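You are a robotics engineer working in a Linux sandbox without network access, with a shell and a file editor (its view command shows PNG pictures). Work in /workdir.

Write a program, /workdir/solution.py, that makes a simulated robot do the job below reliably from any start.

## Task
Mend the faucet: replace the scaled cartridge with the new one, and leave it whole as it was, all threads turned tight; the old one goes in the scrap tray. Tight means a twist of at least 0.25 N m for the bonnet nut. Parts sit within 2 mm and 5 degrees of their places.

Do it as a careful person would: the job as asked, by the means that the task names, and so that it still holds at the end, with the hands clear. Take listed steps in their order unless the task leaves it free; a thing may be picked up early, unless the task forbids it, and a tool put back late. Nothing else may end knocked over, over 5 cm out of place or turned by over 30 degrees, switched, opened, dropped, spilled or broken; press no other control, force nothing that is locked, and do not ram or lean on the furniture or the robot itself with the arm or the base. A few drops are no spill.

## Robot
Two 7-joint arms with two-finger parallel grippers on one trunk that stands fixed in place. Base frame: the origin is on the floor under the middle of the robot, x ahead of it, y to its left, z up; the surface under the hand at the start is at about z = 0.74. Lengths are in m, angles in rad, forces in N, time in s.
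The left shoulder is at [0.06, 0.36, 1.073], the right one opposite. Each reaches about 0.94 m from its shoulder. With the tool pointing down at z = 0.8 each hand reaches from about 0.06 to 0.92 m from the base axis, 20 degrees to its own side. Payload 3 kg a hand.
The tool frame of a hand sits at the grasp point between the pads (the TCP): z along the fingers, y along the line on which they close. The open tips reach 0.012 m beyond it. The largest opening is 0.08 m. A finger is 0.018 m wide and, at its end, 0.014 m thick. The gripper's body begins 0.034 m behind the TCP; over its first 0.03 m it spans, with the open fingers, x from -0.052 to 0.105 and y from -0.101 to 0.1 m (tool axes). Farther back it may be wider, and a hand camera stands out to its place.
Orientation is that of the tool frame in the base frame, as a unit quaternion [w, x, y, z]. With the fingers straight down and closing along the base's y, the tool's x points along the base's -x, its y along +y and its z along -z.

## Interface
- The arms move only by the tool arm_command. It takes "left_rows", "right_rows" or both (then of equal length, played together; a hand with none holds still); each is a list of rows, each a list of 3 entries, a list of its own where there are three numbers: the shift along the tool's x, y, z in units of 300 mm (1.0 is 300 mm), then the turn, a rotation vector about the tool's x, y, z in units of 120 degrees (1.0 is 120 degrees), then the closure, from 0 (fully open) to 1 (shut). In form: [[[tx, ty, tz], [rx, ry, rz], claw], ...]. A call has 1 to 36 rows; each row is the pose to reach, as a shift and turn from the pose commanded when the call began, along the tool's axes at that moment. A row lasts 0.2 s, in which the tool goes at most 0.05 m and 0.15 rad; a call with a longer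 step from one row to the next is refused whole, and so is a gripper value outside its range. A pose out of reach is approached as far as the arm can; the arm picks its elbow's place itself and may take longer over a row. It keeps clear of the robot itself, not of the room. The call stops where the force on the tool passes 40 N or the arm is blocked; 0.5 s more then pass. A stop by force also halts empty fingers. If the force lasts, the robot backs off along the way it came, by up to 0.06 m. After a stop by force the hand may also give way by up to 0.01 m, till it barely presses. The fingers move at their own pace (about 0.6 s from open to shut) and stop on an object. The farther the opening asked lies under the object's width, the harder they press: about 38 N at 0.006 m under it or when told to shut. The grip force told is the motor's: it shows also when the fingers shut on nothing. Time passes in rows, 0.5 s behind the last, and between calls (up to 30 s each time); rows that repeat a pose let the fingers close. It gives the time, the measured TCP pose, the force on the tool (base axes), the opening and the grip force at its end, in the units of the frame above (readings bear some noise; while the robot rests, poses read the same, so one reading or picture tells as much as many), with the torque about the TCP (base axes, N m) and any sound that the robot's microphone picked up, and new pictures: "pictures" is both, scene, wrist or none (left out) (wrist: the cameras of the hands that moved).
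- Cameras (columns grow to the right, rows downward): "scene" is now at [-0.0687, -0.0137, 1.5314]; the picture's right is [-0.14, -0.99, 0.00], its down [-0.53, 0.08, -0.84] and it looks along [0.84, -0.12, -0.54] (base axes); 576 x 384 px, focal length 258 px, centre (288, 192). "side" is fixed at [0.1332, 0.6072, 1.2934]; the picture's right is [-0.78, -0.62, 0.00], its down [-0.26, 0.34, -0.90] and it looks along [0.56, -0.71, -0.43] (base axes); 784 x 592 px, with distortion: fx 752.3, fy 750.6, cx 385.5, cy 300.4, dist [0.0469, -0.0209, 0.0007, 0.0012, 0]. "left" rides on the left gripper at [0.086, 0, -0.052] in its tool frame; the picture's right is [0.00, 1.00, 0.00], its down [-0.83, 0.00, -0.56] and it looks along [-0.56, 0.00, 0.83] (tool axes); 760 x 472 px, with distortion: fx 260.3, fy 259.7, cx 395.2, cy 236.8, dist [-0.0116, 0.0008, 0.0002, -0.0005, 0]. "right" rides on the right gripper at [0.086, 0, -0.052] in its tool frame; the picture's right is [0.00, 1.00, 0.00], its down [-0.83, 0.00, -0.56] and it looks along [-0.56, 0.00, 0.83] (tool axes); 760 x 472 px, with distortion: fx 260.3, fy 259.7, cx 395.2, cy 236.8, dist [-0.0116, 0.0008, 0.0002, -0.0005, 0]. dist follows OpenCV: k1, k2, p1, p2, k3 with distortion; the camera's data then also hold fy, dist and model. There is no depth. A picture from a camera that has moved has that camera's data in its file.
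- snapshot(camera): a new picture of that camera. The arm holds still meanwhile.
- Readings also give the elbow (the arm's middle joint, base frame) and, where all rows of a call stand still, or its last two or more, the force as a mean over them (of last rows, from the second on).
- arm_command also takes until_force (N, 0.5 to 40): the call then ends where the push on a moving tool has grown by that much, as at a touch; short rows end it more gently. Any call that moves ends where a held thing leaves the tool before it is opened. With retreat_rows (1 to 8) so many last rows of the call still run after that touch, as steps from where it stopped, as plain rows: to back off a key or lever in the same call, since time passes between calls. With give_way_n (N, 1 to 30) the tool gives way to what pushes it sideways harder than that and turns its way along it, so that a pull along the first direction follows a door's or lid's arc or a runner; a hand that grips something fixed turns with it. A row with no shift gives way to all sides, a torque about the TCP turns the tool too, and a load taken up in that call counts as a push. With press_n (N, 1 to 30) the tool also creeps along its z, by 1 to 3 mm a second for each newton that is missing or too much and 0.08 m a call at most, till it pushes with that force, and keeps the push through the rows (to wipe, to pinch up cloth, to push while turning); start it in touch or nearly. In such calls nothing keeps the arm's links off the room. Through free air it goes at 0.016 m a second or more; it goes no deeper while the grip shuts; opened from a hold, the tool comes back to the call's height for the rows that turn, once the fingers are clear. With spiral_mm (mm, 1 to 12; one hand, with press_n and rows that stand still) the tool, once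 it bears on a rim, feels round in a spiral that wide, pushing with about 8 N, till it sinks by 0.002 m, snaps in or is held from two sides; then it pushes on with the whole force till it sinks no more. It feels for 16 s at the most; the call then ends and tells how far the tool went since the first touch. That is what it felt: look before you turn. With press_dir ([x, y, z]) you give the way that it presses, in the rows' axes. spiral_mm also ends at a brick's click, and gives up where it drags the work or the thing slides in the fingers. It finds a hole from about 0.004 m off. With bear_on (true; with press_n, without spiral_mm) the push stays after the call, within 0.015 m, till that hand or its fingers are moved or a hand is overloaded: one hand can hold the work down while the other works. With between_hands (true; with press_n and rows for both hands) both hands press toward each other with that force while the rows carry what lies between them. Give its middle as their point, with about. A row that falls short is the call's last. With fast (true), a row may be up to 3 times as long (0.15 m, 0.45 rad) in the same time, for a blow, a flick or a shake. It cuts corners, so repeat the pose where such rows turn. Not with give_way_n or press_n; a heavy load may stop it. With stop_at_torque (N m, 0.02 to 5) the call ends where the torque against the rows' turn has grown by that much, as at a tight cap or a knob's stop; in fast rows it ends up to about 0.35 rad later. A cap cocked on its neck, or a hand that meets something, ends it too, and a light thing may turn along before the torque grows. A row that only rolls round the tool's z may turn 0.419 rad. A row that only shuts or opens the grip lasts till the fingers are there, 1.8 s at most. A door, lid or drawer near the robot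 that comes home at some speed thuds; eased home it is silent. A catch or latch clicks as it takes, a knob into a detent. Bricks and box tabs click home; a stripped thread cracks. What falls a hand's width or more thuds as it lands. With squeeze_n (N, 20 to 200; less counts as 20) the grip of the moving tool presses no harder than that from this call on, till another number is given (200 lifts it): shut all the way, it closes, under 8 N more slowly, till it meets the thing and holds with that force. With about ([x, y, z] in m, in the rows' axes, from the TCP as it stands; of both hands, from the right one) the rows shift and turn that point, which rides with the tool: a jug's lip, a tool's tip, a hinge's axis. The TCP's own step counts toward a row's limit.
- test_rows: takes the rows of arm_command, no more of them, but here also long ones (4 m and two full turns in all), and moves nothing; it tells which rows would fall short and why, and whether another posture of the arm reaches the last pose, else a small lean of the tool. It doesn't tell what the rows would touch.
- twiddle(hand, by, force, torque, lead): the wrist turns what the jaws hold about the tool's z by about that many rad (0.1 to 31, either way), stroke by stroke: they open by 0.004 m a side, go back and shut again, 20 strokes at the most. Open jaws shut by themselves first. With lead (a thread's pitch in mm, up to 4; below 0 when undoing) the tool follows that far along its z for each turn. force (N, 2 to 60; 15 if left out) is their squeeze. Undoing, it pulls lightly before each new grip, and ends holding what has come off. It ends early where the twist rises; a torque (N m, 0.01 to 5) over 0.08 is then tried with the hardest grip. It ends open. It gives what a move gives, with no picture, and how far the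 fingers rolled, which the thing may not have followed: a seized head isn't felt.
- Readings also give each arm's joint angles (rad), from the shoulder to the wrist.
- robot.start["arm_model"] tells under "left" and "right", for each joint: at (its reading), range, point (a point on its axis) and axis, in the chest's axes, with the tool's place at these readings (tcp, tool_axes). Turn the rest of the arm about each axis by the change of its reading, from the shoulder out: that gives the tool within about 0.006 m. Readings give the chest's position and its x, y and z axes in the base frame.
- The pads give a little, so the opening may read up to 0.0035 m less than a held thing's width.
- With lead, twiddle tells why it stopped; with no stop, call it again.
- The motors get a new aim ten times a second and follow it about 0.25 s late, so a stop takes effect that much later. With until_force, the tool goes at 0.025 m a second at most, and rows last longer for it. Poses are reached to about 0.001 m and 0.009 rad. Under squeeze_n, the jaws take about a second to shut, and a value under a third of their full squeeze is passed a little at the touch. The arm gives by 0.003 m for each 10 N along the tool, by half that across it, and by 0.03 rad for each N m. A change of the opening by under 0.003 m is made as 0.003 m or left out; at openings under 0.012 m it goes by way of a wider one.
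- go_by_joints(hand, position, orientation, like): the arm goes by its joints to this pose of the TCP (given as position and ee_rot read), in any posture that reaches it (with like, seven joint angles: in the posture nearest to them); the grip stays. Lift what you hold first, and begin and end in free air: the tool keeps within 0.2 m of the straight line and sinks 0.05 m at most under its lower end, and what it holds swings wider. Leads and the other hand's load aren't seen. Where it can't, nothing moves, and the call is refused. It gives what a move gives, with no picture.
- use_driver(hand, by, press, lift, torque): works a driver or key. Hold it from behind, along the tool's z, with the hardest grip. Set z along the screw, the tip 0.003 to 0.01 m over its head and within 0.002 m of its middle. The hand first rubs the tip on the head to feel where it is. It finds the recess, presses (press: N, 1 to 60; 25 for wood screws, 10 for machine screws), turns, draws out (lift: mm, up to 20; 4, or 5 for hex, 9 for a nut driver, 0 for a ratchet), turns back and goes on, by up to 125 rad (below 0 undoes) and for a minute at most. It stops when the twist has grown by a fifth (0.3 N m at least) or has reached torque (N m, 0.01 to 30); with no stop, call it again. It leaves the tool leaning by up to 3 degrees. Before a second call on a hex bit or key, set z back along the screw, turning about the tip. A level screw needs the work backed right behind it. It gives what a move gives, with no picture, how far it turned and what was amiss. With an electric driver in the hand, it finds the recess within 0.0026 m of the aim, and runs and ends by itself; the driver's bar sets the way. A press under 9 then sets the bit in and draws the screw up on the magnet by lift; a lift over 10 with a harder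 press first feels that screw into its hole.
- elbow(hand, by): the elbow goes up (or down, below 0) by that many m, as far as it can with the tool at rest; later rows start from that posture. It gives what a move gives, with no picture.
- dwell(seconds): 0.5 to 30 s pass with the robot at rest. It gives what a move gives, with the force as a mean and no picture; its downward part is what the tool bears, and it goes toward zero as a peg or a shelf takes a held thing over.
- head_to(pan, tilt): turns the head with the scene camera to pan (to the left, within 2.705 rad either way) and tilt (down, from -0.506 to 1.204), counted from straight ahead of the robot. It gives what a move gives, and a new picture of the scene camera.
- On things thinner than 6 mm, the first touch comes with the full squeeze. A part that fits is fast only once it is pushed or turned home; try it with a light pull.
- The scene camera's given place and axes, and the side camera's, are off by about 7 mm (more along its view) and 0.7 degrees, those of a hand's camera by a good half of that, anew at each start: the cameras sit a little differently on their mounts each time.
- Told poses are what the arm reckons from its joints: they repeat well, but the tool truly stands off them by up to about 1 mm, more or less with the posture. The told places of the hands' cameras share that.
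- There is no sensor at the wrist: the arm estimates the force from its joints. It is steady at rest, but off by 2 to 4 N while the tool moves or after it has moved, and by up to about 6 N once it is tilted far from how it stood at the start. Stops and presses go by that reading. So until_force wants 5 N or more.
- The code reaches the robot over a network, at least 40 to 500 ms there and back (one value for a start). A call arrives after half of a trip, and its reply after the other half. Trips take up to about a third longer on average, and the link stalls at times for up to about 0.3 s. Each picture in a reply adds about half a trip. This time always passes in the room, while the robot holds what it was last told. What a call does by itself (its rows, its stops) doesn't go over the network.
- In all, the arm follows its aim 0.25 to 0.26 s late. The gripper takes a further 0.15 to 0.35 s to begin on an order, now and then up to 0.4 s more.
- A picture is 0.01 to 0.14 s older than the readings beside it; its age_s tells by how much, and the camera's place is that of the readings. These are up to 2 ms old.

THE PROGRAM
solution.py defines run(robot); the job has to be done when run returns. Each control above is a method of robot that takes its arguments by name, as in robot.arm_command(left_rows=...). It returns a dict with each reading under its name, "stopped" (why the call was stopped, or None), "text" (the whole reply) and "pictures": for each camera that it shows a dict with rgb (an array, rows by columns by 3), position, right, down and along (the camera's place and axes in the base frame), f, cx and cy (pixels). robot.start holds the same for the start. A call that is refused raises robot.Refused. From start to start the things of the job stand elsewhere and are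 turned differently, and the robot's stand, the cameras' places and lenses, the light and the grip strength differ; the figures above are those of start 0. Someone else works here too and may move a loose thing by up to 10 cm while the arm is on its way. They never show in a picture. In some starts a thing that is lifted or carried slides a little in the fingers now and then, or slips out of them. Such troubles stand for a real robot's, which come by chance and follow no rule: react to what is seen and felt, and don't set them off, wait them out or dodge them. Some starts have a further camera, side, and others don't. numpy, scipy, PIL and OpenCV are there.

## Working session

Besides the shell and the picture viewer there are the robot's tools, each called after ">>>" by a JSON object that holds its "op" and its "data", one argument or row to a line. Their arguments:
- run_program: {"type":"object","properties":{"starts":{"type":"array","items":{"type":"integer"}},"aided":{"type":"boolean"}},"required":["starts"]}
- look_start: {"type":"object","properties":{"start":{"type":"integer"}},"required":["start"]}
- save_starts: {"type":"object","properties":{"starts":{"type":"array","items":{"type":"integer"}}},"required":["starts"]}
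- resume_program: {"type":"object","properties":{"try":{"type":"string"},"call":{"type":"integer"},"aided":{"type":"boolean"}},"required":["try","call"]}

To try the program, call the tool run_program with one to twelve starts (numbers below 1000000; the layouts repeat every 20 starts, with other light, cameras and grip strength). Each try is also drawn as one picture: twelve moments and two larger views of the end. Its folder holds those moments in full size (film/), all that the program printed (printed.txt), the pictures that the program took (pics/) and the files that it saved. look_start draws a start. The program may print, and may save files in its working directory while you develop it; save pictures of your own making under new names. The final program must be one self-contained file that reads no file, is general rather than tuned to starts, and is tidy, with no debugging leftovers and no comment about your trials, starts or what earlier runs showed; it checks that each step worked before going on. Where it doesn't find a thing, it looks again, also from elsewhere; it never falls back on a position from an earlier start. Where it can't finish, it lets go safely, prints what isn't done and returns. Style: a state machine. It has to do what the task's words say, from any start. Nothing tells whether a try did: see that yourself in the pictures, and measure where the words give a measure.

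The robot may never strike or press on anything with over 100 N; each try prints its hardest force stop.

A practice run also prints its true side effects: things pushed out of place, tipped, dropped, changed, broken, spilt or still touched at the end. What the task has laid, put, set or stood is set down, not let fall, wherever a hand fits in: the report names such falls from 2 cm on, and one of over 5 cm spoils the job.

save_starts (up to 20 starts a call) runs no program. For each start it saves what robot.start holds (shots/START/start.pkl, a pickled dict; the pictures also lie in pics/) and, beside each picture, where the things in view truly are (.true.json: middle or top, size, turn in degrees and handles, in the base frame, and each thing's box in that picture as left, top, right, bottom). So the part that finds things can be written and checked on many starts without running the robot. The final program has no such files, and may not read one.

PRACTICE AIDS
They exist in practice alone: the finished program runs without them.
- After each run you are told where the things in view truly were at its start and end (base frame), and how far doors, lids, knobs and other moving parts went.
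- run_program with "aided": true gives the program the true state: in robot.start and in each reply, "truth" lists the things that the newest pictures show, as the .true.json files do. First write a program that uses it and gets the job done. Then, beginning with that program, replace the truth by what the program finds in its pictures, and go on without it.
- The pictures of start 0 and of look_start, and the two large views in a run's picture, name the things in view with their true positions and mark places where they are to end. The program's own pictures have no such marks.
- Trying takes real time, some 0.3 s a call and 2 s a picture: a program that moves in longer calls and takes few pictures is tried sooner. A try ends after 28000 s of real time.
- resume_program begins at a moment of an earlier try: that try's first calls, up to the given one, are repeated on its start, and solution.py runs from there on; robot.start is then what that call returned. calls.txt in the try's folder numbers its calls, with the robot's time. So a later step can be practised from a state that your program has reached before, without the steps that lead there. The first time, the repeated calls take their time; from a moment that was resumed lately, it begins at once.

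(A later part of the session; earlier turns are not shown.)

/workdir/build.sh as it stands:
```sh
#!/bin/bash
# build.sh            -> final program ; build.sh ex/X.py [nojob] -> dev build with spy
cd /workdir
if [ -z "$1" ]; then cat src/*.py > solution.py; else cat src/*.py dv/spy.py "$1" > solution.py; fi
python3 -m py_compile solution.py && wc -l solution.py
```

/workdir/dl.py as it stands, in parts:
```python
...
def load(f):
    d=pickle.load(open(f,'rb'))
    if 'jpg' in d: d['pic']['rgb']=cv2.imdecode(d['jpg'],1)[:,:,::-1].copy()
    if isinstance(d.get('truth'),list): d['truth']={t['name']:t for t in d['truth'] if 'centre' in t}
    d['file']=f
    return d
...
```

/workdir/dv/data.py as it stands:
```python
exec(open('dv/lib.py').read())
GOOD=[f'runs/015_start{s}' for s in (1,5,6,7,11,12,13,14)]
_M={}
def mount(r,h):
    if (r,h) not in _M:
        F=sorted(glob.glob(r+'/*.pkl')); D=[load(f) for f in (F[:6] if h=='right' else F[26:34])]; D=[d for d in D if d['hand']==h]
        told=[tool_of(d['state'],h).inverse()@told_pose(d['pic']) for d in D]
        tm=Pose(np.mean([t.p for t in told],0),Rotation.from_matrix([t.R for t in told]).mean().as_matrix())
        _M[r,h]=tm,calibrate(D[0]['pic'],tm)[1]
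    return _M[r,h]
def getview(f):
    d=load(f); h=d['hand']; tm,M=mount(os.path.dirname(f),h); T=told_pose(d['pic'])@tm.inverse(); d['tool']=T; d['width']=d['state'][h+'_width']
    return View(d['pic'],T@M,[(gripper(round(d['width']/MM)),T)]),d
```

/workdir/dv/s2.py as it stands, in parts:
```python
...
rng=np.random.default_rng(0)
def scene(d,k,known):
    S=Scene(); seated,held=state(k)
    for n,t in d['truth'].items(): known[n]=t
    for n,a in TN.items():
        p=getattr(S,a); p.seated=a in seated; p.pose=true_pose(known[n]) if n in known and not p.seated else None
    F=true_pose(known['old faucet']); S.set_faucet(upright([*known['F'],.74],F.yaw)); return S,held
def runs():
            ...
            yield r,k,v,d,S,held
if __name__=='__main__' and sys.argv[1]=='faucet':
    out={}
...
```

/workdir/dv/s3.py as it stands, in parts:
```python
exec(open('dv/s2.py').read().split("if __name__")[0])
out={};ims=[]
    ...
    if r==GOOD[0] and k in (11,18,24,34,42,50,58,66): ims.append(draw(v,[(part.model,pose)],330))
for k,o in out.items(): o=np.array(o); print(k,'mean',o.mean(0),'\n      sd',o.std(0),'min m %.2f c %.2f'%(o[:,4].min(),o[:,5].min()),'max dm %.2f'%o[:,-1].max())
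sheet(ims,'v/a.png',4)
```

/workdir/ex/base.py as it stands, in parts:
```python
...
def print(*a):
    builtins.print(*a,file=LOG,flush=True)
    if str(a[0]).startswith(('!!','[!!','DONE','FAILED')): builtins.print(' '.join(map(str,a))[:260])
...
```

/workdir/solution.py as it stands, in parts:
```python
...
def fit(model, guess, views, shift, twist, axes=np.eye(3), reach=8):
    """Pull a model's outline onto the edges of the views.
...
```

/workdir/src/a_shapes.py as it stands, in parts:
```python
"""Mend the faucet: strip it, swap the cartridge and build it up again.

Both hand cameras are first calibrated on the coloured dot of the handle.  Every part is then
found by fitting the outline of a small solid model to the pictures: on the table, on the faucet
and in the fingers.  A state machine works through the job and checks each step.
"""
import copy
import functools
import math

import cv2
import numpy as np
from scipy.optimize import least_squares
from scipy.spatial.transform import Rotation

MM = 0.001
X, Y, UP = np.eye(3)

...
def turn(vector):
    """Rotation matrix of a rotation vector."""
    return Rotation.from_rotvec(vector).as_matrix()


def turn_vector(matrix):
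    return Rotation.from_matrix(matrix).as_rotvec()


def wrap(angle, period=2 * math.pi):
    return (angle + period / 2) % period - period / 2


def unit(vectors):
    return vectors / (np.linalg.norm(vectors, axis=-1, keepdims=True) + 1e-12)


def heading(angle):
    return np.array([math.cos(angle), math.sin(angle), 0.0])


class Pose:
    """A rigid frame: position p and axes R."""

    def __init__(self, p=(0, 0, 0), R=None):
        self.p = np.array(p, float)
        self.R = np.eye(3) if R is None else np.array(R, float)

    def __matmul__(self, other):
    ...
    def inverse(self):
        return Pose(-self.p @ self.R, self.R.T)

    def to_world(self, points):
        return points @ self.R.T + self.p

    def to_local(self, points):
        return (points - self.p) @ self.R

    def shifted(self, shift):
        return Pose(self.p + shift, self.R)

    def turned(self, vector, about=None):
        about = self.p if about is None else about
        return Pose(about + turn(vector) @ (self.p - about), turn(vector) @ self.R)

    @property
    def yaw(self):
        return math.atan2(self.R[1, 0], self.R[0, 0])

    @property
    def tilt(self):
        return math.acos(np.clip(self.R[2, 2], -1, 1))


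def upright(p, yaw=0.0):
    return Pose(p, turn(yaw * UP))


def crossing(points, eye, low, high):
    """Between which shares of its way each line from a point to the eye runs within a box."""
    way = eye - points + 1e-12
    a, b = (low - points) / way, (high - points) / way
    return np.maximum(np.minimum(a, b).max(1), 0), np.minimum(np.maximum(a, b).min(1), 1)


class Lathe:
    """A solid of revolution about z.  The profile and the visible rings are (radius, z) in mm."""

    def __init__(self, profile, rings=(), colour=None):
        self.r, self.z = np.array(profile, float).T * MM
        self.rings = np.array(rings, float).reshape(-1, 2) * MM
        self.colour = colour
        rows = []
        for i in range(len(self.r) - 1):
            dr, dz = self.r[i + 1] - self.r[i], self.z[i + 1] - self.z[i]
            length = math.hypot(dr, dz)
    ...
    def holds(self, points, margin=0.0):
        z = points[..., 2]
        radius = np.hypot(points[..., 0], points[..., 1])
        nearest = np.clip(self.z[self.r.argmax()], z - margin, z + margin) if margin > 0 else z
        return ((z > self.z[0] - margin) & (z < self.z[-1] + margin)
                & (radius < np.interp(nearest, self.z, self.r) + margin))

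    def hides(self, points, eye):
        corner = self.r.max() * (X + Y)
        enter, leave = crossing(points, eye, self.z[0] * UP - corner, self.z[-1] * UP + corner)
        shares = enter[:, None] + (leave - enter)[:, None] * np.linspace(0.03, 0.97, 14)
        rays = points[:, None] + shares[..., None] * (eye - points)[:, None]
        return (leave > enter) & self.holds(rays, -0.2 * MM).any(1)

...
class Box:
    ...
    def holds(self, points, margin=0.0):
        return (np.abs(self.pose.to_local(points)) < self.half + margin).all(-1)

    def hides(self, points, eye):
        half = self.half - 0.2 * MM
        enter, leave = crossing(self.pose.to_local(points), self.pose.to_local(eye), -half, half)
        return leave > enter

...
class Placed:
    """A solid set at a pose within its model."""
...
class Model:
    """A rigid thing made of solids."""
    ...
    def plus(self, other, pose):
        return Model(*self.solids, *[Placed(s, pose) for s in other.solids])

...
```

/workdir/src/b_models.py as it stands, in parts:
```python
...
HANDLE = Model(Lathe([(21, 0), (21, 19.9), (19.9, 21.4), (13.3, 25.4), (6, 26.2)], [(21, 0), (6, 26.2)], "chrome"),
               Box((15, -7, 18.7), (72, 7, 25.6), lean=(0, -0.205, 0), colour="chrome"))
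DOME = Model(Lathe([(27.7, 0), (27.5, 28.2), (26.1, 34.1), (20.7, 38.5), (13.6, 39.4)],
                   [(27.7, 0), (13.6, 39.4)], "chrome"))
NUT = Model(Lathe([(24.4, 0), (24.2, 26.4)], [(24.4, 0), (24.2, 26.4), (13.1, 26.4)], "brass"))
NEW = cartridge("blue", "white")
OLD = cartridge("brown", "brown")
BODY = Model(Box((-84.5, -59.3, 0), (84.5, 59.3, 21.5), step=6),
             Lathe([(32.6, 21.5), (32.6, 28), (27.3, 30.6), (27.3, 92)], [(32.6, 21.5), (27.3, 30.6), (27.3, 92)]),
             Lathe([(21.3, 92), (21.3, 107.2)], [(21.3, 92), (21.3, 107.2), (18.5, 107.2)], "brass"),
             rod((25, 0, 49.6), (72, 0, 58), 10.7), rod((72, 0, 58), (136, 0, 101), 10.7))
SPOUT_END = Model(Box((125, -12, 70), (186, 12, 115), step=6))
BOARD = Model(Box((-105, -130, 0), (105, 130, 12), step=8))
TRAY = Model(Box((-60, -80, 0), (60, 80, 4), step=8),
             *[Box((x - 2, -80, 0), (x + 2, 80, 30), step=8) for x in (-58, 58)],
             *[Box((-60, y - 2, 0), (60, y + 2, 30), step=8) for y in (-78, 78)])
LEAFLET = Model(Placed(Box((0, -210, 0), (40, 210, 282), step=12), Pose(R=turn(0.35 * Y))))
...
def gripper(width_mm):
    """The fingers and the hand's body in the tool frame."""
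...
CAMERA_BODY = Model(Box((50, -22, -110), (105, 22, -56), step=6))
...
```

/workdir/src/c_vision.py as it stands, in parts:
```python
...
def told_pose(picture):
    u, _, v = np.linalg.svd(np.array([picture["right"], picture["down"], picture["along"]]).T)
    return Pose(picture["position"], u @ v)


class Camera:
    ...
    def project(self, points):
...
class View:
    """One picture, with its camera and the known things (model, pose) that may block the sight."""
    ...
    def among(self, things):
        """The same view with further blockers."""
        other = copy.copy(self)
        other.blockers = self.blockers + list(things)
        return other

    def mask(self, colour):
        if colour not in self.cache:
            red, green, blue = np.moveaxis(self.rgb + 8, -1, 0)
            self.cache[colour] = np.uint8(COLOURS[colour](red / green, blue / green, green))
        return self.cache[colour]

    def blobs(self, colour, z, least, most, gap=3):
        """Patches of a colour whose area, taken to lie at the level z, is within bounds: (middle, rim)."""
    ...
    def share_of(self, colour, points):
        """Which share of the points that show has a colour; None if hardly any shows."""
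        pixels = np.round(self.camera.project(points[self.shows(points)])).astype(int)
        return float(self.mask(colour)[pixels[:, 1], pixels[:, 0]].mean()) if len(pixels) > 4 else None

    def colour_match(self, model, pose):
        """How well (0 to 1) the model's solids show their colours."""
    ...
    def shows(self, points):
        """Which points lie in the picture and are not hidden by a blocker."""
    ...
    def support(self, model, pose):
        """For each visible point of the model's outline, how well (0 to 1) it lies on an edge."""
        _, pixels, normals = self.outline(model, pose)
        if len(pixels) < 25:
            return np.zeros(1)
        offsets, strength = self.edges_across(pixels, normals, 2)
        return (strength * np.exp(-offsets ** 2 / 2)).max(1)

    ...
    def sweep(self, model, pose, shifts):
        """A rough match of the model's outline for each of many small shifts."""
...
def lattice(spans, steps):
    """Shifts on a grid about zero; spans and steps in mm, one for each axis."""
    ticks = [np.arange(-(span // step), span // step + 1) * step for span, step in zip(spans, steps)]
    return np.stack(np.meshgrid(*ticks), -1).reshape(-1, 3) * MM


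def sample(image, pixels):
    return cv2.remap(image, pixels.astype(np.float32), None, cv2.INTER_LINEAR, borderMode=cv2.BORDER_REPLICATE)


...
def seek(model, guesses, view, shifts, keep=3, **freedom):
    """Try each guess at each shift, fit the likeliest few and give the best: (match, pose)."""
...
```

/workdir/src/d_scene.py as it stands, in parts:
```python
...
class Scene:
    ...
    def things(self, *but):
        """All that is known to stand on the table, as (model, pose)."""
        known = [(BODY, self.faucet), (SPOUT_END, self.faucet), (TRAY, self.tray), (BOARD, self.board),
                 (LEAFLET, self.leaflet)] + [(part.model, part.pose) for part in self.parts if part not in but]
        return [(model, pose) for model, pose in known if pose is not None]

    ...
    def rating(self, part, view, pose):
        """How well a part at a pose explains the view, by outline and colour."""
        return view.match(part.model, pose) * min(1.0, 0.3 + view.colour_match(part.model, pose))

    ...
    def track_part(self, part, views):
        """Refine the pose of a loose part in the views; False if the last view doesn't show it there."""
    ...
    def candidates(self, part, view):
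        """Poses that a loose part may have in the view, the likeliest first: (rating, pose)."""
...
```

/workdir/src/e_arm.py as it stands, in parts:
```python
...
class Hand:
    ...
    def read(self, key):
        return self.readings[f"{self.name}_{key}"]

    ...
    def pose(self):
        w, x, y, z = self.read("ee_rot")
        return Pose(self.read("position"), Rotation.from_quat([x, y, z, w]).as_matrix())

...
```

View /workdir/v/a.png

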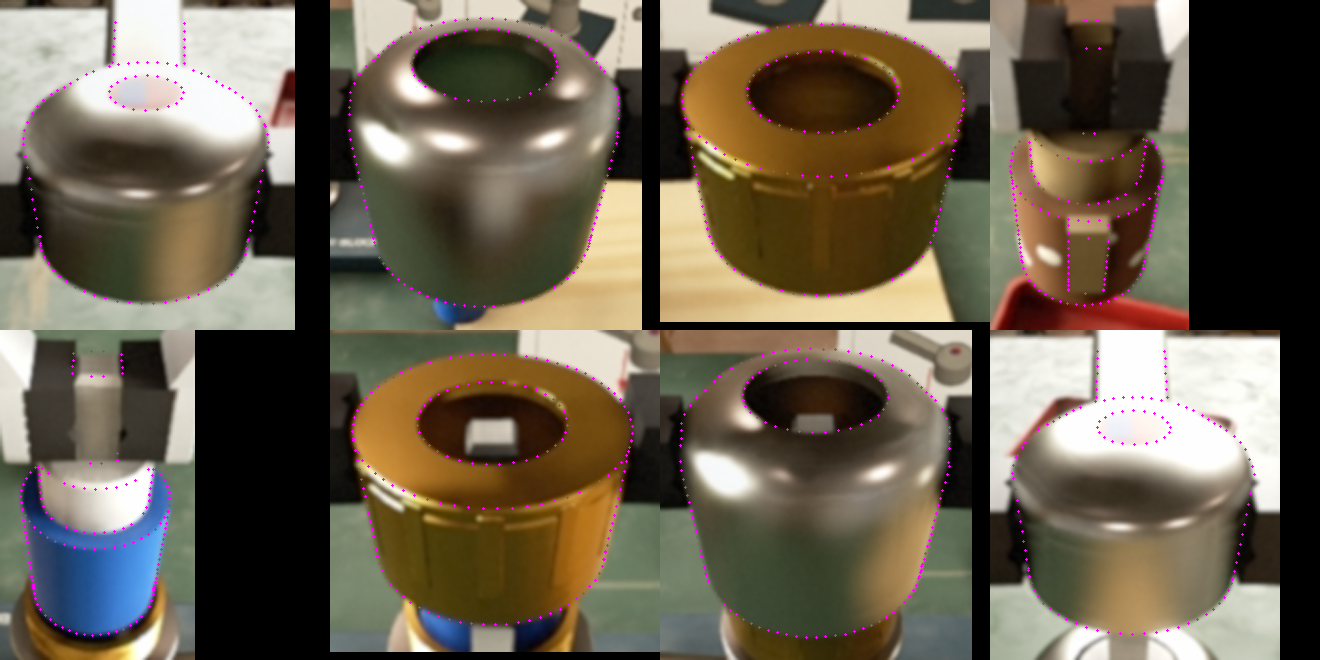

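```bash
cd /workdir && export OMP_NUM_THREADS=1 && cat > dv/s4.py <<'E'
exec(open('dv/s2.py').read().split("if __name__")[0])
out={};ims=[];cand={}
K={13:'handle',20:'dome',26:'nut',36:'old',37:'new',38:'new',45:'nut',46:'nut',53:'dome',54:'dome',61:'handle',62:'handle'}
for r,k,v,d,S,held in runs():
    if k in K:
        part=getattr(S,K[k]); P=part.pose
        part.pose=P.shifted(rng.normal(0,3e-3,3)).turned(rng.normal(0,.05 if K[k]!='new' else 2)*UP)
        ok=S.track_part(part,[v]); pose=part.pose
        out.setdefault((K[k],k),[]).append([*1000*(pose.p-P.p),0 if part.is_round else math.degrees(wrap(pose.yaw-P.yaw)),S.rating(part,v.among(S.things(part)),pose)])
        part.pose=P
    if k in (27,21,45,53,33,49):
        for a in ('handle','dome','nut','old','new'):
            part=getattr(S,a)
            if part.seated or a==held or part.pose is None: continue
            P=part.pose; vis=v.among(S.things(part)).shows(P.to_world(part.model.skin)).mean()
            t0=time.time(); C=S.candidates(part,v)
            e=[(round(c,2),round(1000*np.linalg.norm(p.to_world(part.model.middle)-P.to_world(part.model.middle))),round(math.degrees(p.tilt))) for c,p in C[:3]]
            if vis>0.5 or C: cand.setdefault((a,k),[]).append(f'{vis:.1f}{e}'.replace(' ','')+f'{time.time()-t0:.0f}s')
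for k,o in out.items(): o=np.array(o); print(k,'mean',o.mean(0),'sd',o.std(0)[:4],'max',np.abs(o[:,:4]).max(0),'min m %.2f'%o[:,4].min())
for k,o in cand.items(): print(k,*o)
E
(python3 dv/s4.py x 0 > /tmp/0.txt & python3 dv/s4.py x 1 > /tmp/1.txt; wait); cat /tmp/0.txt /tmp/1.txt
```

```text
('handle', 13) mean [-0.21  0.33 -0.65 -1.48  0.7 ] sd [0.8  0.63 0.42 0.93] max [1.46 1.29 1.19 2.35] min m 0.69
('dome', 20) mean [-0.27 -0.48 -0.44  0.    0.64] sd [0.36 0.4  0.2  0.  ] max [0.76 0.93 0.67 0.  ] min m 0.63
('nut', 26) mean [-0.64 -0.42  0.04  0.    0.75] sd [0.73 0.22 0.33 0.  ] max [1.1  0.78 0.49 0.  ] min m 0.71
('old', 36) mean [0.32 0.14 0.46 0.84 0.66] sd [0.49 0.2  0.55 0.22] max [1.15 0.46 1.19 1.09] min m 0.62
('new', 37) mean [ 0.08 -0.08 -0.29  0.97  0.73] sd [0.51 0.46 0.6  2.61] max [0.7  0.8  0.79 3.54] min m 0.69
('new', 38) mean [ 0.15  0.19 -0.06 -1.71  0.71] sd [0.51 0.61 0.3  2.56] max [0.84 0.88 0.38 4.68] min m 0.69
('nut', 45) mean [-0.51 -0.42 -0.01  0.    0.74] sd [0.54 0.1  0.27 0.  ] max [1.09 0.53 0.43 0.  ] min m 0.70
('nut', 46) mean [-0.71 -0.42  0.18  0.    0.72] sd [0.66 0.33 0.1  0.  ] max [1.63 0.81 0.28 0.  ] min m 0.63
('dome', 53) mean [-0.33 -0.57 -0.4   0.    0.64] sd [0.47 0.55 0.25 0.  ] max [0.98 1.47 0.78 0.  ] min m 0.63
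('dome', 54) mean [-0.71 -0.18  0.14  0.    0.75] sd [0.46 0.49 0.09 0.  ] max [1.32 0.89 0.2  0.  ] min m 0.72
('handle', 61) mean [-0.12  0.35 -0.96 -0.83  0.7 ] sd [0.83 0.72 0.23 1.15] max [1.42 1.39 1.28 2.05] min m 0.68
('handle', 62) mean [-0.41  0.62  0.04 -2.48  0.64] sd [0.89 0.71 0.23 0.35] max [1.7  1.32 0.38 3.07] min m 0.61
('handle', 21) 0.0[(0.74,185,0),(0.38,147,7),(0.38,137,7)]2s 0.0[(0.65,188,0),(0.44,138,5),(0.42,615,6)]1s 0.0[(0.49,178,0),(0.43,137,5),(0.4,141,5)]3s 0.0[(0.48,180,0),(0.44,138,6),(0.38,149,6)]2s
('dome', 21) 0.0[(0.7,231,176),(0.63,229,177),(0.47,173,85)]2s 0.0[(0.71,228,178),(0.55,175,84),(0.54,175,84)]1s 0.0[(0.69,229,175),(0.62,227,176),(0.6,174,83)]2s 0.0[(0.65,229,175),(0.48,174,97),(0.44,175,86)]2s
('new', 21) 1.0[(0.61,3,0)]0s 1.0[(0.69,5,1)]0s 1.0[(0.74,4,0)]0s 1.0[(0.68,6,1)]0s
('handle', 27) 1.0[(0.41,380,0),(0.37,138,4),(0.35,71,3)]1s 1.0[(0.67,4,2),(0.42,535,2),(0.41,142,6)]1s 1.0[(0.68,2,2),(0.58,249,1),(0.42,290,2)]4s 1.0[(0.77,3,3),(0.45,257,1),(0.42,141,5)]4s
('dome', 27) 1.0[(0.79,4,2),(0.78,4,2),(0.35,165,84)]2s 1.0[(0.82,3,1),(0.82,3,1),(0.47,342,90)]2s 1.0[(0.81,3,2),(0.81,3,2),(0.54,344,88)]4s 1.0[(0.8,3,2),(0.79,3,2),(0.61,887,90)]4s
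('nut', 27) 1.0[(0.82,2,179)]0s 1.0[(0.84,2,1)]0s 1.0[(0.8,3,179)]0s 1.0[(0.96,0,175)]0s
('new', 27) 1.0[(0.73,6,1)]0s 1.0[(0.69,6,1)]0s 1.0[(0.65,3,2)]0s 1.0[(0.58,4,3)]0s
('handle', 33) 0.0[(0.35,156,1)]1s 0.0[(0.44,143,7)]2s 0.0[(0.43,144,7),(0.37,522,6)]2s 0.0[(0.64,212,2),(0.56,149,1),(0.42,552,1)]3s
('dome', 33) 0.0[(0.61,243,176),(0.56,183,90)]1s 0.0[(0.66,242,176),(0.62,194,80),(0.46,192,93)]2s 0.0[(0.52,189,91),(0.41,494,90)]2s 0.0[(0.82,245,91),(0.55,563,91),(0.55,563,91)]2s
('handle', 45) 0.1[(0.41,158,3)]0s 0.0[(0.45,169,3),(0.44,135,12),(0.36,141,5)]2s 0.2[(0.45,147,1),(0.41,154,2)]1s
('dome', 45) 1.0[]0s 1.0[(0.37,33,90),(0.36,53,90)]1s 1.0[(0.75,1,1),(0.5,159,178),(0.49,203,92)]2s 1.0[(0.77,1,0),(0.77,1,0),(0.48,163,178)]1s
('nut', 45) 1.0[(0.79,2,179)]1s 1.0[(0.8,1,179)]0s 1.0[(0.75,1,179)]0s 1.0[(0.78,1,178)]0s
('handle', 49) 0.0[(0.74,199,0),(0.45,185,1),(0.42,142,5)]2s 0.0[(0.47,137,5),(0.42,143,5),(0.42,610,5)]1s 0.0[(0.56,394,1),(0.55,196,6),(0.43,137,5)]3s 0.0[(0.43,185,2),(0.39,137,6),(0.36,149,7)]2s
('dome', 49) 0.0[(0.66,234,177),(0.62,229,178),(0.45,173,86)]2s 0.0[(0.71,233,178),(0.71,229,177),(0.6,175,84)]1s 0.0[(0.81,427,92),(0.73,230,176),(0.67,229,177)]3s 0.0[(0.7,229,175),(0.45,173,84),(0.45,878,90)]2s
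('handle', 53) 1.0[(0.71,1,1),(0.52,194,0)]1s 1.0[(0.7,2,1),(0.44,201,2),(0.43,206,3)]1s 1.0[(0.59,14,4),(0.43,76,4),(0.43,202,4)]2s 1.0[(0.63,14,4),(0.36,73,3)]1s
('dome', 53) 1.0[(0.45,5,5),(0.45,5,4),(0.37,135,89)]1s 1.0[(0.44,137,87),(0.39,6,5),(0.38,6,4)]2s 1.0[(0.61,238,91),(0.49,143,90),(0.43,138,91)]3s 1.0[(0.34,16,86)]2s
('old', 53) 0.0[(0.34,502,91)]2s 0.0[(0.43,581,68)]0s
('new', 33) 0.6[(0.52,10,1)]0s
('old', 49) 0.1[(0.4,51,63)]2s 0.9[(0.7,1,0)]2s
('nut', 33) 0.0[(0.55,983,93)]1s
('handle', 13) mean [ 0.43  0.61 -0.44 -1.31  0.69] sd [0.67 0.91 0.27 0.45] max [1.39 1.72 0.7  1.9 ] min m 0.65
('dome', 20) mean [-0.07 -0.07 -0.28  0.    0.75] sd [1.04 0.55 0.29 0.  ] max [1.63 0.99 0.51 0.  ] min m 0.69
('nut', 26) mean [-0.47 -0.27 -0.03  0.    0.83] sd [0.54 0.44 0.2  0.  ] max [0.97 0.91 0.36 0.  ] min m 0.77
('old', 36) mean [ 0.31 -0.05 -0.77  0.25  0.71] sd [0.22 0.09 0.27 0.45] max [0.53 0.18 1.01 1.02] min m 0.68
('new', 37) mean [ 0.57  0.04 -1.19 -0.91  0.72] sd [0.84 0.81 0.59 2.6 ] max [2.   1.16 1.96 3.66] min m 0.68
('new', 38) mean [  0.53   0.35  -0.32 -65.1    0.7 ] sd [ 0.46  0.82  0.28 75.56] max [  1.32   1.13   0.77 178.86] min m 0.66
('nut', 45) mean [-0.49 -0.24 -0.08  0.    0.82] sd [0.59 0.57 0.37 0.  ] max [0.98 1.17 0.52 0.  ] min m 0.76
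('nut', 46) mean [-0.4  -0.11  0.1   0.    0.73] sd [0.14 0.37 0.34 0.  ] max [0.51 0.7  0.56 0.  ] min m 0.61
('dome', 53) mean [-0.07 -0.27 -0.34  0.    0.75] sd [1.   0.62 0.28 0.  ] max [1.56 1.28 0.61 0.  ] min m 0.69
('dome', 54) mean [-0.3   0.05  0.25  0.    0.81] sd [0.47 0.53 0.28 0.  ] max [1.   0.86 0.53 0.  ] min m 0.75
('handle', 61) mean [ 0.49  0.52 -1.08  0.04  0.67] sd [0.81 0.88 0.27 1.43] max [1.54 1.51 1.3  1.98] min m 0.63
('handle', 62) mean [ 0.23  0.66  0.31 -0.46  0.65] sd [0.56 0.97 0.14 1.36] max [0.83 2.05 0.47 2.33] min m 0.63
('handle', 21) 0.0[(0.54,192,0),(0.41,143,5),(0.41,138,6)]1s 0.0[(0.41,140,6),(0.39,336,2),(0.36,150,5)]1s 0.0[(0.5,181,1),(0.43,138,6),(0.42,198,1)]1s 0.0[(0.45,138,7),(0.39,143,5)]1s
('dome', 21) 0.0[(0.69,230,177),(0.47,175,96),(0.47,173,96)]1s 0.0[(0.48,177,97),(0.42,176,86)]1s 0.0[(0.71,232,179),(0.56,226,175),(0.46,175,97)]1s 0.0[(0.76,231,177),(0.73,229,175),(0.5,175,87)]1s
('new', 21) 1.0[(0.75,4,1)]0s 1.0[(0.66,5,1)]0s 1.0[(0.64,6,0)]0s 1.0[(0.77,6,0)]1s
('handle', 27) 1.0[(0.72,5,3),(0.59,382,0),(0.54,203,0)]1s 0.9[(0.66,203,2),(0.46,13,3),(0.4,140,4)]2s 1.0[(0.66,4,3),(0.39,132,3),(0.36,7,2)]1s 0.9[(0.74,2,4),(0.73,1,4),(0.49,569,2)]1s
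('dome', 27) 1.0[(0.85,241,90),(0.84,3,1),(0.83,4,1)]2s 1.0[(0.85,255,91),(0.84,3,2),(0.84,3,2)]2s 1.0[(0.72,2,2),(0.72,2,2),(0.47,196,176)]1s 1.0[(0.86,2,1),(0.68,512,91),(0.44,6,3)]1s
('nut', 27) 1.0[(0.85,4,1)]0s 1.0[(0.81,3,1)]0s 1.0[(0.81,3,178)]0s 1.0[(0.86,2,1)]0s
('new', 27) 1.0[(0.72,4,1),(0.72,4,1)]1s 1.0[(0.69,9,1)]0s 0.6[(0.65,5,1)]0s 1.0[(0.64,8,1)]0s
('handle', 33) 1.0[(0.52,3,2),(0.39,50,4)]1s 0.9[(0.44,8,6),(0.4,136,8),(0.4,47,3)]1s 0.0[(0.42,144,1),(0.41,197,2),(0.34,230,2)]1s
('dome', 33) 0.0[(0.68,229,90),(0.56,187,90),(0.44,183,92)]1s 0.0[(0.6,184,91),(0.46,514,95),(0.43,517,89)]4s 0.0[(0.64,226,90),(0.57,238,176),(0.5,191,90)]1s 0.0[(0.77,195,89),(0.56,246,177),(0.44,186,89)]1s
('new', 33) 0.3[(0.85,7,1)]1s 0.4[(0.8,9,2)]0s 1.0[(0.66,12,0)]1s
('dome', 45) 1.0[(0.88,1,0),(0.87,1,0)]0s 1.0[(0.74,1,1),(0.7,96,90),(0.5,164,179)]1s 1.0[(0.78,1,0),(0.78,1,0),(0.78,1,0)]1s 1.0[(0.83,0,0),(0.46,225,90),(0.4,3,1)]1s
('nut', 45) 1.0[(0.91,2,1)]1s 1.0[(0.77,1,1)]0s 1.0[(0.78,1,180)]0s 1.0[(0.88,1,0)]0s
('handle', 49) 0.0[(0.72,199,1),(0.46,138,6),(0.4,144,5)]1s 0.0[(0.37,140,5),(0.36,149,5)]1s 0.0[(0.45,198,7),(0.41,149,4),(0.4,137,6)]1s 0.0[(0.55,205,2),(0.44,137,6),(0.4,142,6)]1s
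('dome', 49) 0.0[(0.74,229,177),(0.72,232,177),(0.59,173,84)]1s 0.0[(0.45,176,95),(0.4,174,88)]1s 0.0[(0.73,232,179),(0.63,228,176),(0.49,175,97)]1s 0.0[(0.77,231,178),(0.73,233,178),(0.51,176,87)]1s
('old', 49) 0.8[(0.76,3,1),(0.44,10,94)]2s 0.7[(0.77,3,1)]2s 1.0[]1s 0.7[(0.81,2,1),(0.81,2,1)]5s
('handle', 53) 1.0[(0.7,1,1),(0.4,205,2),(0.39,72,6)]1s 1.0[(0.75,2,1)]1s 1.0[(0.67,1,1),(0.6,149,3)]1s 1.0[(0.57,11,5),(0.38,205,2)]1s
('dome', 53) 1.0[(0.86,1,0),(0.86,1,0),(0.69,231,91)]1s 1.0[(0.7,2,0),(0.7,1,1),(0.44,140,87)]2s 1.0[(0.42,10,2),(0.41,10,2),(0.38,14,93)]1s 1.0[(0.8,1,0),(0.4,136,88)]1s
('handle', 45) 0.1[(0.5,29,3),(0.41,128,1),(0.4,150,1)]1s 0.1[(0.47,191,3)]0s
('old', 53) 0.0[(0.39,84,91)]1s
```

```bash
cd /workdir && export OMP_NUM_THREADS=1 && python3 - <<'E'
import pickle,numpy as np
for n in range(0,20,3):
    s=pickle.load(open(f'shots/{n}/start.pkl','rb'))
    print(n,s['chest position'],s['left_position'],s['right_position'],s['left_ee_rot'],s['right_ee_rot'],s['right_joint angles'][6])
print([k for k in s])
E
grep -h "sound\|heard" runs/015_start*/log.txt | cut -c1-150 | sort | uniq -c | sort -rn | head -12; for r in runs/015_start*; do echo $r $(grep -c snap $r/log.txt) $(cat $r/printed.txt | cut -c1-100 | tr '\n' '|'); done; grep -n "test_rows" -A6 ex/e1[0125].py | head -40
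```

```text
0 [-0.0, 0.0001, 1.0731] [0.5599, 0.182, 1.1009] [0.5059, -0.3175, 1.1501] [0.0, 0.001, 1.0, 0.0] [0.0, 0.0, 1.0, 0.0] 0.07
3 [0.0, 0.0, 1.0732] [0.568, 0.2269, 1.1067] [0.4945, -0.1932, 1.131] [0.0, 0.0, 1.0, 0.0] [0.001, 0.0, 1.0, 0.0] 0.323
6 [0.0001, 0.0, 1.073] [0.6536, 0.2142, 1.1748] [0.6372, -0.2652, 1.0828] [0.0, 0.001, 1.0, 0.0] [0.0, 0.001, 1.0, 0.0] 0.171
9 [-0.0001, 0.0001, 1.0732] [0.5109, 0.2859, 1.1246] [0.5443, -0.1954, 1.1532] [0.0, 0.001, 1.0, 0.0] [0.0, 0.0, 1.0, 0.0] 0.316
12 [-0.0002, -0.0, 1.0731] [0.5907, 0.1909, 1.1753] [0.5729, -0.3182, 1.1053] [0.0, 0.0, 1.0, 0.0] [0.0, 0.0, 1.0, 0.0] 0.075
15 [0.0, -0.0, 1.073] [0.6505, 0.1945, 1.0985] [0.4416, -0.2654, 1.0983] [0.0, 0.0, 1.0, 0.0] [-0.001, -0.001, 1.0, 0.0] 0.194
18 [0.0, 0.0, 1.073] [0.5726, 0.1254, 1.1397] [0.5627, -0.3351, 1.1335] [0.0, 0.001, 1.0, 0.0] [0.0, 0.001, 1.0, 0.0] 0.047
['stopped', 'text', 't', 'left_position', 'left_ee_rot', 'left_wrist_force', 'left_wrist_torque', 'left_width', 'left_finger_force', 'left_joint angles', 'left_elbow', 'right_position', 'right_ee_rot', 'right_wrist_force', 'right_wrist_torque', 'right_width', 'right_finger_force', 'right_joint angles', 'right_elbow', 'chest position', 'chest axes', 'head pan, tilt', 'pictures', 'arm_model']
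     16       heard: snap
      2    sound pop 24.8
      1    sound thud, thud 396.9
      1    sound pop 57.5
      1    sound pop 56.4
      1    sound pop 50.5
      1    sound pop 50.2
      1    sound pop 49.9
      1    sound pop 49.5
      1    sound pop 48.4
      1    sound pop 48.2
      1    sound pop 47.9
runs/015_start1 2 DONE|
runs/015_start10 0 [!! STOP] t=219.8 p=[ 0.6314 -0.0485 0.9044] yaw=47.9 z=[ 0.0006 -0.0063 -1. ] F=[0.5, -0.1, 0.1|FAILED|
runs/015_start11 2 DONE|
runs/015_start12 2 !! SLID carry scaled cartridge [0.4 0.3 6. ] 0|DONE|
runs/015_start13 2 DONE|
runs/015_start14 2 DONE|
runs/015_start4 0 !! EMPTY|FAILED|
runs/015_start5 2 !! SLID lift bonnet nut [-1.3 2.4 0.2] 1|!! MOVED new cartridge [0.729, -0.05, 0.858] -91.0 -> [0.734, -0.051, 0.858] -88.0 0 t 459.5 hover|!! MOVED bonnet nut [0.731, -0.05, 0.849] -103.0 -> [0.735, -0.051, 0.849] -99.0 0 t 466.0 lift|DONE|
runs/015_start6 2 DONE|
runs/015_start7 2 DONE|
runs/015_start8 0 !! MOVED scaled cartridge [0.68, -0.049, 0.858] -90.0 -> [0.677, -0.064, 0.858] -87.0 0 t 217.4 lift|!! MOVED old faucet [0.682, 0.0, 0.797] -90.0 -> [0.676, -0.015, 0.797] -87.0 0 t 217.4 lift|!! SLID lift bonnet nut [3.8 0.8 0.1] 6|!! SLID carry bonnet nut [-0. -1.2 -0.5] 6|!! SLID low bonnet nut [0. 0.4 0.2] 6|!! MOVED new cartridge [0.681, -0.045, 0.881] -90.0 -> [0.894, -0.005, 0.759] 0.0 91 t 309.7 carry|!! MOVED new cartridge [0.894, -0.005, 0.759] 0.0 -> [1.046, -0.005, 0.757] -177.0 90 t 310.8 low|!! MOVED trim dome [0.965, 0.584, 0.768] -101.0 -> [2.506, 2.209, 0.032] -120.0 129 t 398.2 hover|DONE|
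runs/015_start9 0 !! SLID lift bonnet nut [ 1. -1.3 53.6] 0|!! SLID carry bonnet nut [-191.2 261.3 -0.8] 0|[!! STOP] t=376.8 p=[0.7304 0.0015 0.9562] yaw=-0.1 z=[ 0.002 -0.002 -1. ] F=[1.2, -0.1, -1.5] T=[|FAILED|
ex/e12.py:4:    r=robot.test_rows(right_rows=[[[-1.5,0,1],[0,0,0],0],[[-2.5,0,1],[0,0,0],0]]); print({k:v for k,v in r.items() if k!='pictures'},file=log)
ex/e12.py:5:    r=robot.test_rows(right_rows=[[[0,0,0.5],[0,0,0],0],[[0,0,0.5],[0,0,1.0],0]]); print({k:v for k,v in r.items() if k!='pictures'},file=log)
ex/e12.py:6:    r=robot.test_rows(right_rows=[[[0,0,0.5],[0,0,0],0],[[0,0,0.5],[0,0,-1.0],0]]); print({k:v for k,v in r.items() if k!='pictures'},file=log)
ex/e12.py-7-    D.move([0.78,-0.38,0.92],down(0,0),tag=None); tr(D,'l0',['new']); D.call('dwell',seconds=20); D.move([0.80,-0.38,0.86],down(0,0),tag=None); tr(D,'l1',['new'])
ex/e12.py-8-    D.move([0.80,-0.36,0.88],down(1.0,0),tag=None); tr(D,'l2',['new'])
ex/e12.py-9-    D.move([0.45,-0.3,0.95],down(0,0),tag=None)
ex/e12.py-10-    P=[0.45,-0.22]
ex/e12.py-11-    for yaw,pitch in [(0,0),(0,0.35),(0,0.5),(0,0.7),(0,-0.5),(0,-0.8),(0,-1.0),(0,-1.15),(0,-1.3)]:
ex/e12.py-12-        if pitch<0: P=[0.42,-0.52]
```

```bash
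cd /workdir && python3 - <<'E'
p='src/a_shapes.py'; s=open(p).read()
a=s.index('"""Mend'); b=s.index('MM = 0.001')
s='''"""Mend the faucet: strip it, swap the cartridge and build it up again.

Each hand's camera is first calibrated on its own fingertips.  Every thing is then found by
fitting the outline of a small solid model to the pictures: on the table, on the faucet and in
the fingers.  A state machine works through the job and checks each step.
"""
import copy
import enum
import functools
import itertools
import math

import cv2
import numpy as np
from scipy.spatial.transform import Rotation

'''+s[b:]
s=s.replace('''def heading(angle):
    return np.array([math.cos(angle), math.sin(angle), 0.0])
''','''def heading(angle):
    return np.array([math.cos(angle), math.sin(angle), 0.0])


def bearing(vector):
    return math.atan2(vector[1], vector[0])


def round_about(count):
    return np.arange(count) * 2 * math.pi / count
''')
s=s.replace('''    @property
    def yaw(self):
        return math.atan2(self.R[1, 0], self.R[0, 0])
''','''    def raised(self, height):
        return self.shifted(height * UP)

    def rolled(self, angle):
        return Pose(self.p, self.R @ turn(angle * UP))

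    def is_near(self, other, distance, angle):
        return np.linalg.norm(self.p - other.p) < distance and np.linalg.norm(turn_vector(self.R.T @ other.R)) < angle

    @property
    def yaw(self):
        return bearing(self.R[:, 0])
''')
s=s.replace('''    return Pose(p, turn(yaw * UP))
''','''    return Pose(p, turn(yaw * UP))


def mean_pose(poses):
    axes = Rotation.from_matrix([pose.R for pose in poses]).mean().as_matrix()
    return Pose(np.mean([pose.p for pose in poses], axis=0), axes)


def hand_pose(p, yaw=0.0, pitch=0.0):
    """Fingers down.  At yaw 0 the camera is on the robot's side; pitch tips the fingers away from it."""
    return Pose(p, turn(yaw * UP) @ turn(-pitch * Y) @ np.diag([-1.0, 1.0, -1.0]))


def hand_yaw(pose):
    return bearing(np.cross(pose.R[:, 1], UP))


def hand_tilt(pose):
    return math.pi - pose.tilt
''')
open(p,'w').write(s)
p='src/b_models.py'; s=open(p).read()
s=s.replace('[(24.4, 0), (24.2, 26.4), (13.1, 26.4)], "brass"','[(21.3, 0), (24.4, 0), (24.2, 26.4), (13.1, 26.4)], "brass"')
open(p,'w').write(s)
E
cat > src/d_scene.py <<'E'


# ---------------------------------------------------------------------------------------------
# What is known of the bench
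# ---------------------------------------------------------------------------------------------

TABLE_GUESS = 0.74
SURE = 0.45           # an outline that matches at least this well is taken to be the thing
SOCKET = upright(0.085 * UP, math.pi / 2)
STEM_TOP = 0.150
TRAY_FLOOR = 0.004


def on_bench(point):
    return 0.25 < point[0] < 1.0 and abs(point[1]) < 0.62


def lean_of(grasp):
    """The angle, about the closing line, between the axis of a held part and the hand's."""
    return math.atan2(grasp.R[0, 2], -grasp.R[2, 2])


class Part:
    """A part of the faucet.

    seat is its pose in the faucet's frame, and entry how far above that it first meets the faucet.
    top and waist are the (height, width) in mm at which it is gripped when it stands and when it
    does not; sides is from how many sides it can be gripped standing.
    """

    def __init__(self, name, model, colour, seat, entry, top, waist, sides):
        self.name, self.model, self.colour, self.seat, self.entry = name, model, colour, seat, entry
        self.top, self.waist, self.sides = np.multiply(top, MM), np.multiply(waist, MM), sides
        self.is_cartridge, self.is_round = sides == 4, sides > 4
        self.seated, self.pose = True, None

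    @property
    def stands(self):
        return self.pose.tilt < 0.3

    @property
    def width(self):
        return (self.top if self.stands else self.waist)[1]

    def middle(self, pose):
        return pose.to_world(self.model.middle)

    def lowest(self, pose):
        return pose.to_world(self.model.skin)[:, 2].min()

    def rests(self):
        """The ways in which the part may stand or lie on a level top, with its middle over the origin."""
        tilts = (0, math.pi / 2, 1.15) if self.is_cartridge else (0, math.pi / 2, math.pi) if self.is_round else (0,)
        poses = [Pose(R=turn(yaw * UP) @ turn(tilt * Y)) for tilt in tilts
                 for yaw in round_about(1 if self.is_round and tilt != math.pi / 2 else 24)]
        return [pose.shifted(-self.middle(pose) * (X + Y)).raised(-self.lowest(pose)) for pose in poses]

    def grips(self, table):
        """Tool poses that hold the part where it is, with the closing line level."""
        point = self.pose.to_world((self.top if self.stands else self.waist)[0] * UP)
        point[2] = max(point[2], table + (0.013 if self.stands else 0.018))
        if self.stands or self.pose.tilt > 2.8:
            yaws = self.pose.yaw + round_about(self.sides)
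        else:
            yaws = bearing(self.pose.R[:, 2]) + round_about(2)
        return [hand_pose(point, yaw, pitch).raised(0.012 * math.cos(pitch) + 0.009 * abs(math.sin(pitch)) - 0.012)
                for yaw in yaws for pitch in np.arange(-6, 5) * 0.15]

    def squared(self, grasp):
        """A pose in the tool frame, put right as shut fingers do it: centred and square to the closing line."""
        frame = hand_pose(self.model.middle * 0, 0, lean_of(grasp))
        roll = (frame.inverse() @ grasp).yaw
        if self.is_cartridge and np.linalg.norm(grasp.p) > 0.045:
            roll -= wrap(roll, math.pi / 2)
        axes = frame.rolled(roll).R
        return Pose(self.middle(grasp) * [1, 0, 1] - axes @ self.model.middle, axes)

    def placings(self, grasp, spot, tilt):
        """Tool poses at which the held part rests on a spot with its axis at that tilt."""
        pitch = wrap(tilt - lean_of(grasp))
        tools = [hand_pose(spot, yaw, pitch) for yaw in round_about(12)] if -1.0 < pitch < 0.65 else []
        return [tool.shifted(spot - [*self.middle(tool @ grasp)[:2], self.lowest(tool @ grasp)]) for tool in tools]


class Scene:
    """Where the faucet, its parts and the things around it are."""

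    def __init__(self):
        self.old = Part("scaled cartridge", OLD, "brown", SOCKET, 0.022, (60, 9), (27, 35), 4)
        self.new = Part("new cartridge", NEW, "blue", SOCKET, 0.022, (60, 9), (27, 35), 4)
        self.nut = Part("bonnet nut", NUT, "brass", upright(0.096 * UP), 0.012, (24.5, 48), (19, 48), 24)
        self.dome = Part("trim dome", DOME, "shine", upright(0.092 * UP), 0.030, (28.5, 55), (22, 55), 24)
        self.handle = Part("handle", HANDLE, "shine", upright(0.135 * UP), 0.015, (13, 42), (13, 42), 2)
        self.parts = [self.old, self.new, self.nut, self.dome, self.handle]
        self.new.seated = False
        self.faucet = self.tray = self.board = self.leaflet = None

    @property
    def table(self):
        return TABLE_GUESS if self.faucet is None else self.faucet.p[2]

    def seat(self, part):
        return self.faucet @ part.seat

    def assembly(self):
        """The faucet with the parts that now sit on it."""
        model = BODY
        for part in self.parts:
            if part.seated:
                model = model.plus(part.model, part.seat)
        return model

    def things(self, *but):
        """All that is known to stand on the table, as (model, pose)."""
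        known = [(BODY, self.faucet), (SPOUT_END, self.faucet), (TRAY, self.tray), (BOARD, self.board),
                 (LEAFLET, self.leaflet)] + [(part.model, part.pose) for part in self.parts if part not in but]
        return [(model, pose) for model, pose in known if pose is not None]

    def occupied(self, points, margin, *but):
        return np.any([model.holds(pose.to_local(points), margin) for model, pose in self.things(*but)], axis=0)

    def is_free(self, points, margin):
        return points[:, 2].min() > self.table + 0.5 * MM and not self.occupied(points, margin).any()

    def on_faucet(self, part):
        return np.linalg.norm(self.faucet.to_local(part.middle(part.pose))[:2]) < 0.03

    def in_tray(self, part):
        x, y, z = self.tray.to_local(part.middle(part.pose))
        return abs(x) < 0.05 and abs(y) < 0.07 and z < 0.045

    def free_spots(self, view):
        """Places of bare table that are well clear of all things, the handiest first."""
        handiest = np.array([self.faucet.p[0] - 0.17, self.faucet.p[1] - 0.05, self.table])
        spots = handiest + lattice((140, 360, 0), (20, 20, 1))
        spots = spots[(spots[:, 0] > 0.38) & ~self.occupied(spots + 0.02 * UP, 0.09)]
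        chosen, patch = [], lattice((45, 45, 0), (9, 9, 1))
        for spot in sorted(spots, key=lambda spot: np.linalg.norm(spot - handiest)):
            apart = all(np.linalg.norm(spot - other) > 0.05 for other in chosen)
            if apart and (view.share_of("table", spot + patch) or 0) > 0.7:
                chosen.append(spot)
        return chosen[:8]

    def set_faucet(self, pose):
        """A slight lean of the fitted model is the camera's; what counts is the axis at the top."""
        top = 0.125 * UP
        self.faucet = upright(pose.to_world(top) - top, pose.yaw)
        for part in self.parts:
            if part.seated:
                part.pose = self.seat(part)

    def track_faucet(self, view):
        """Bring the faucet's pose up to date from a view; False if it isn't seen near its last place."""
        model = self.assembly()
        view = view.among((p.model, p.pose) for p in self.parts if not p.seated and p.pose is not None)
        freedom = dict(shift=(3, 3, 2), twist=(0.3, 0.3, 3))
        near = fit(model, self.faucet, [view], **freedom)
        guesses = [self.faucet.rolled(angle) for angle in np.arange(-4, 5) * 0.05]
        wide = seek(model, guesses, view, lattice((24, 24, 0), (1.5, 1.5, 1)), keep=2, **freedom)
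        match, pose = max((view.match(model, near), near), wide, key=lambda entry: entry[0])
        if match >= SURE:
            self.set_faucet(pose)
        return match >= SURE

    def find_faucet(self, view):
        """Look for the faucet wherever something shines."""
        model, spots = self.assembly(), []
        for middle, _ in view.blobs("shine", self.table + 0.09, 1e-5, 4e-3):
            if on_bench(middle) and all(np.linalg.norm(middle - spot) > 0.04 for spot in spots):
                spots.append(middle)
        column = Model(*BODY.solids[1:3], *[Placed(p.model.solids[0], p.seat) for p in self.parts if p.seated])
        shifts = lattice((60, 60, 0), (2, 2, 1))
        rough = []
        for spot in spots:
            guess = upright([spot[0], spot[1], self.table])
            scores = view.sweep(column, guess, shifts)
            rough.append((scores.max(), guess.p + shifts[scores.argmax()]))
        found = [seek(model, [upright(p, yaw) for yaw in round_about(48)], view, lattice((6, 6, 0), (2, 2, 1)),
                      keep=2, shift=(4, 4, 2), twist=(0.3, 0.3, 5))
                 for _, p in sorted(rough, key=lambda entry: -entry[0])[:4]]
        match, pose = max(found, key=lambda entry: entry[0], default=(0, None))
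        if match >= SURE:
            self.set_faucet(pose)
        return match >= SURE

    def find_flat(self, view, model, colour, z):
        """The pose of the tray or the board, from its patch of colour."""
        size = model.high[:2] - model.low[:2]
        for _, rim in view.blobs(colour, self.table + z, 0.6 * size.prod(), 1.7 * size.prod(), gap=7):
            centre, sides, angle = cv2.minAreaRect(np.float32(rim[:, :2]))
            if on_bench(centre) and (np.abs(np.sort(sides) - size) < 0.045).all():
                yaw = math.radians(angle + (90 if sides[0] > sides[1] else 0))
                guesses = [upright([*centre, self.table], yaw + a) for a in (-0.08, 0, 0.08)]
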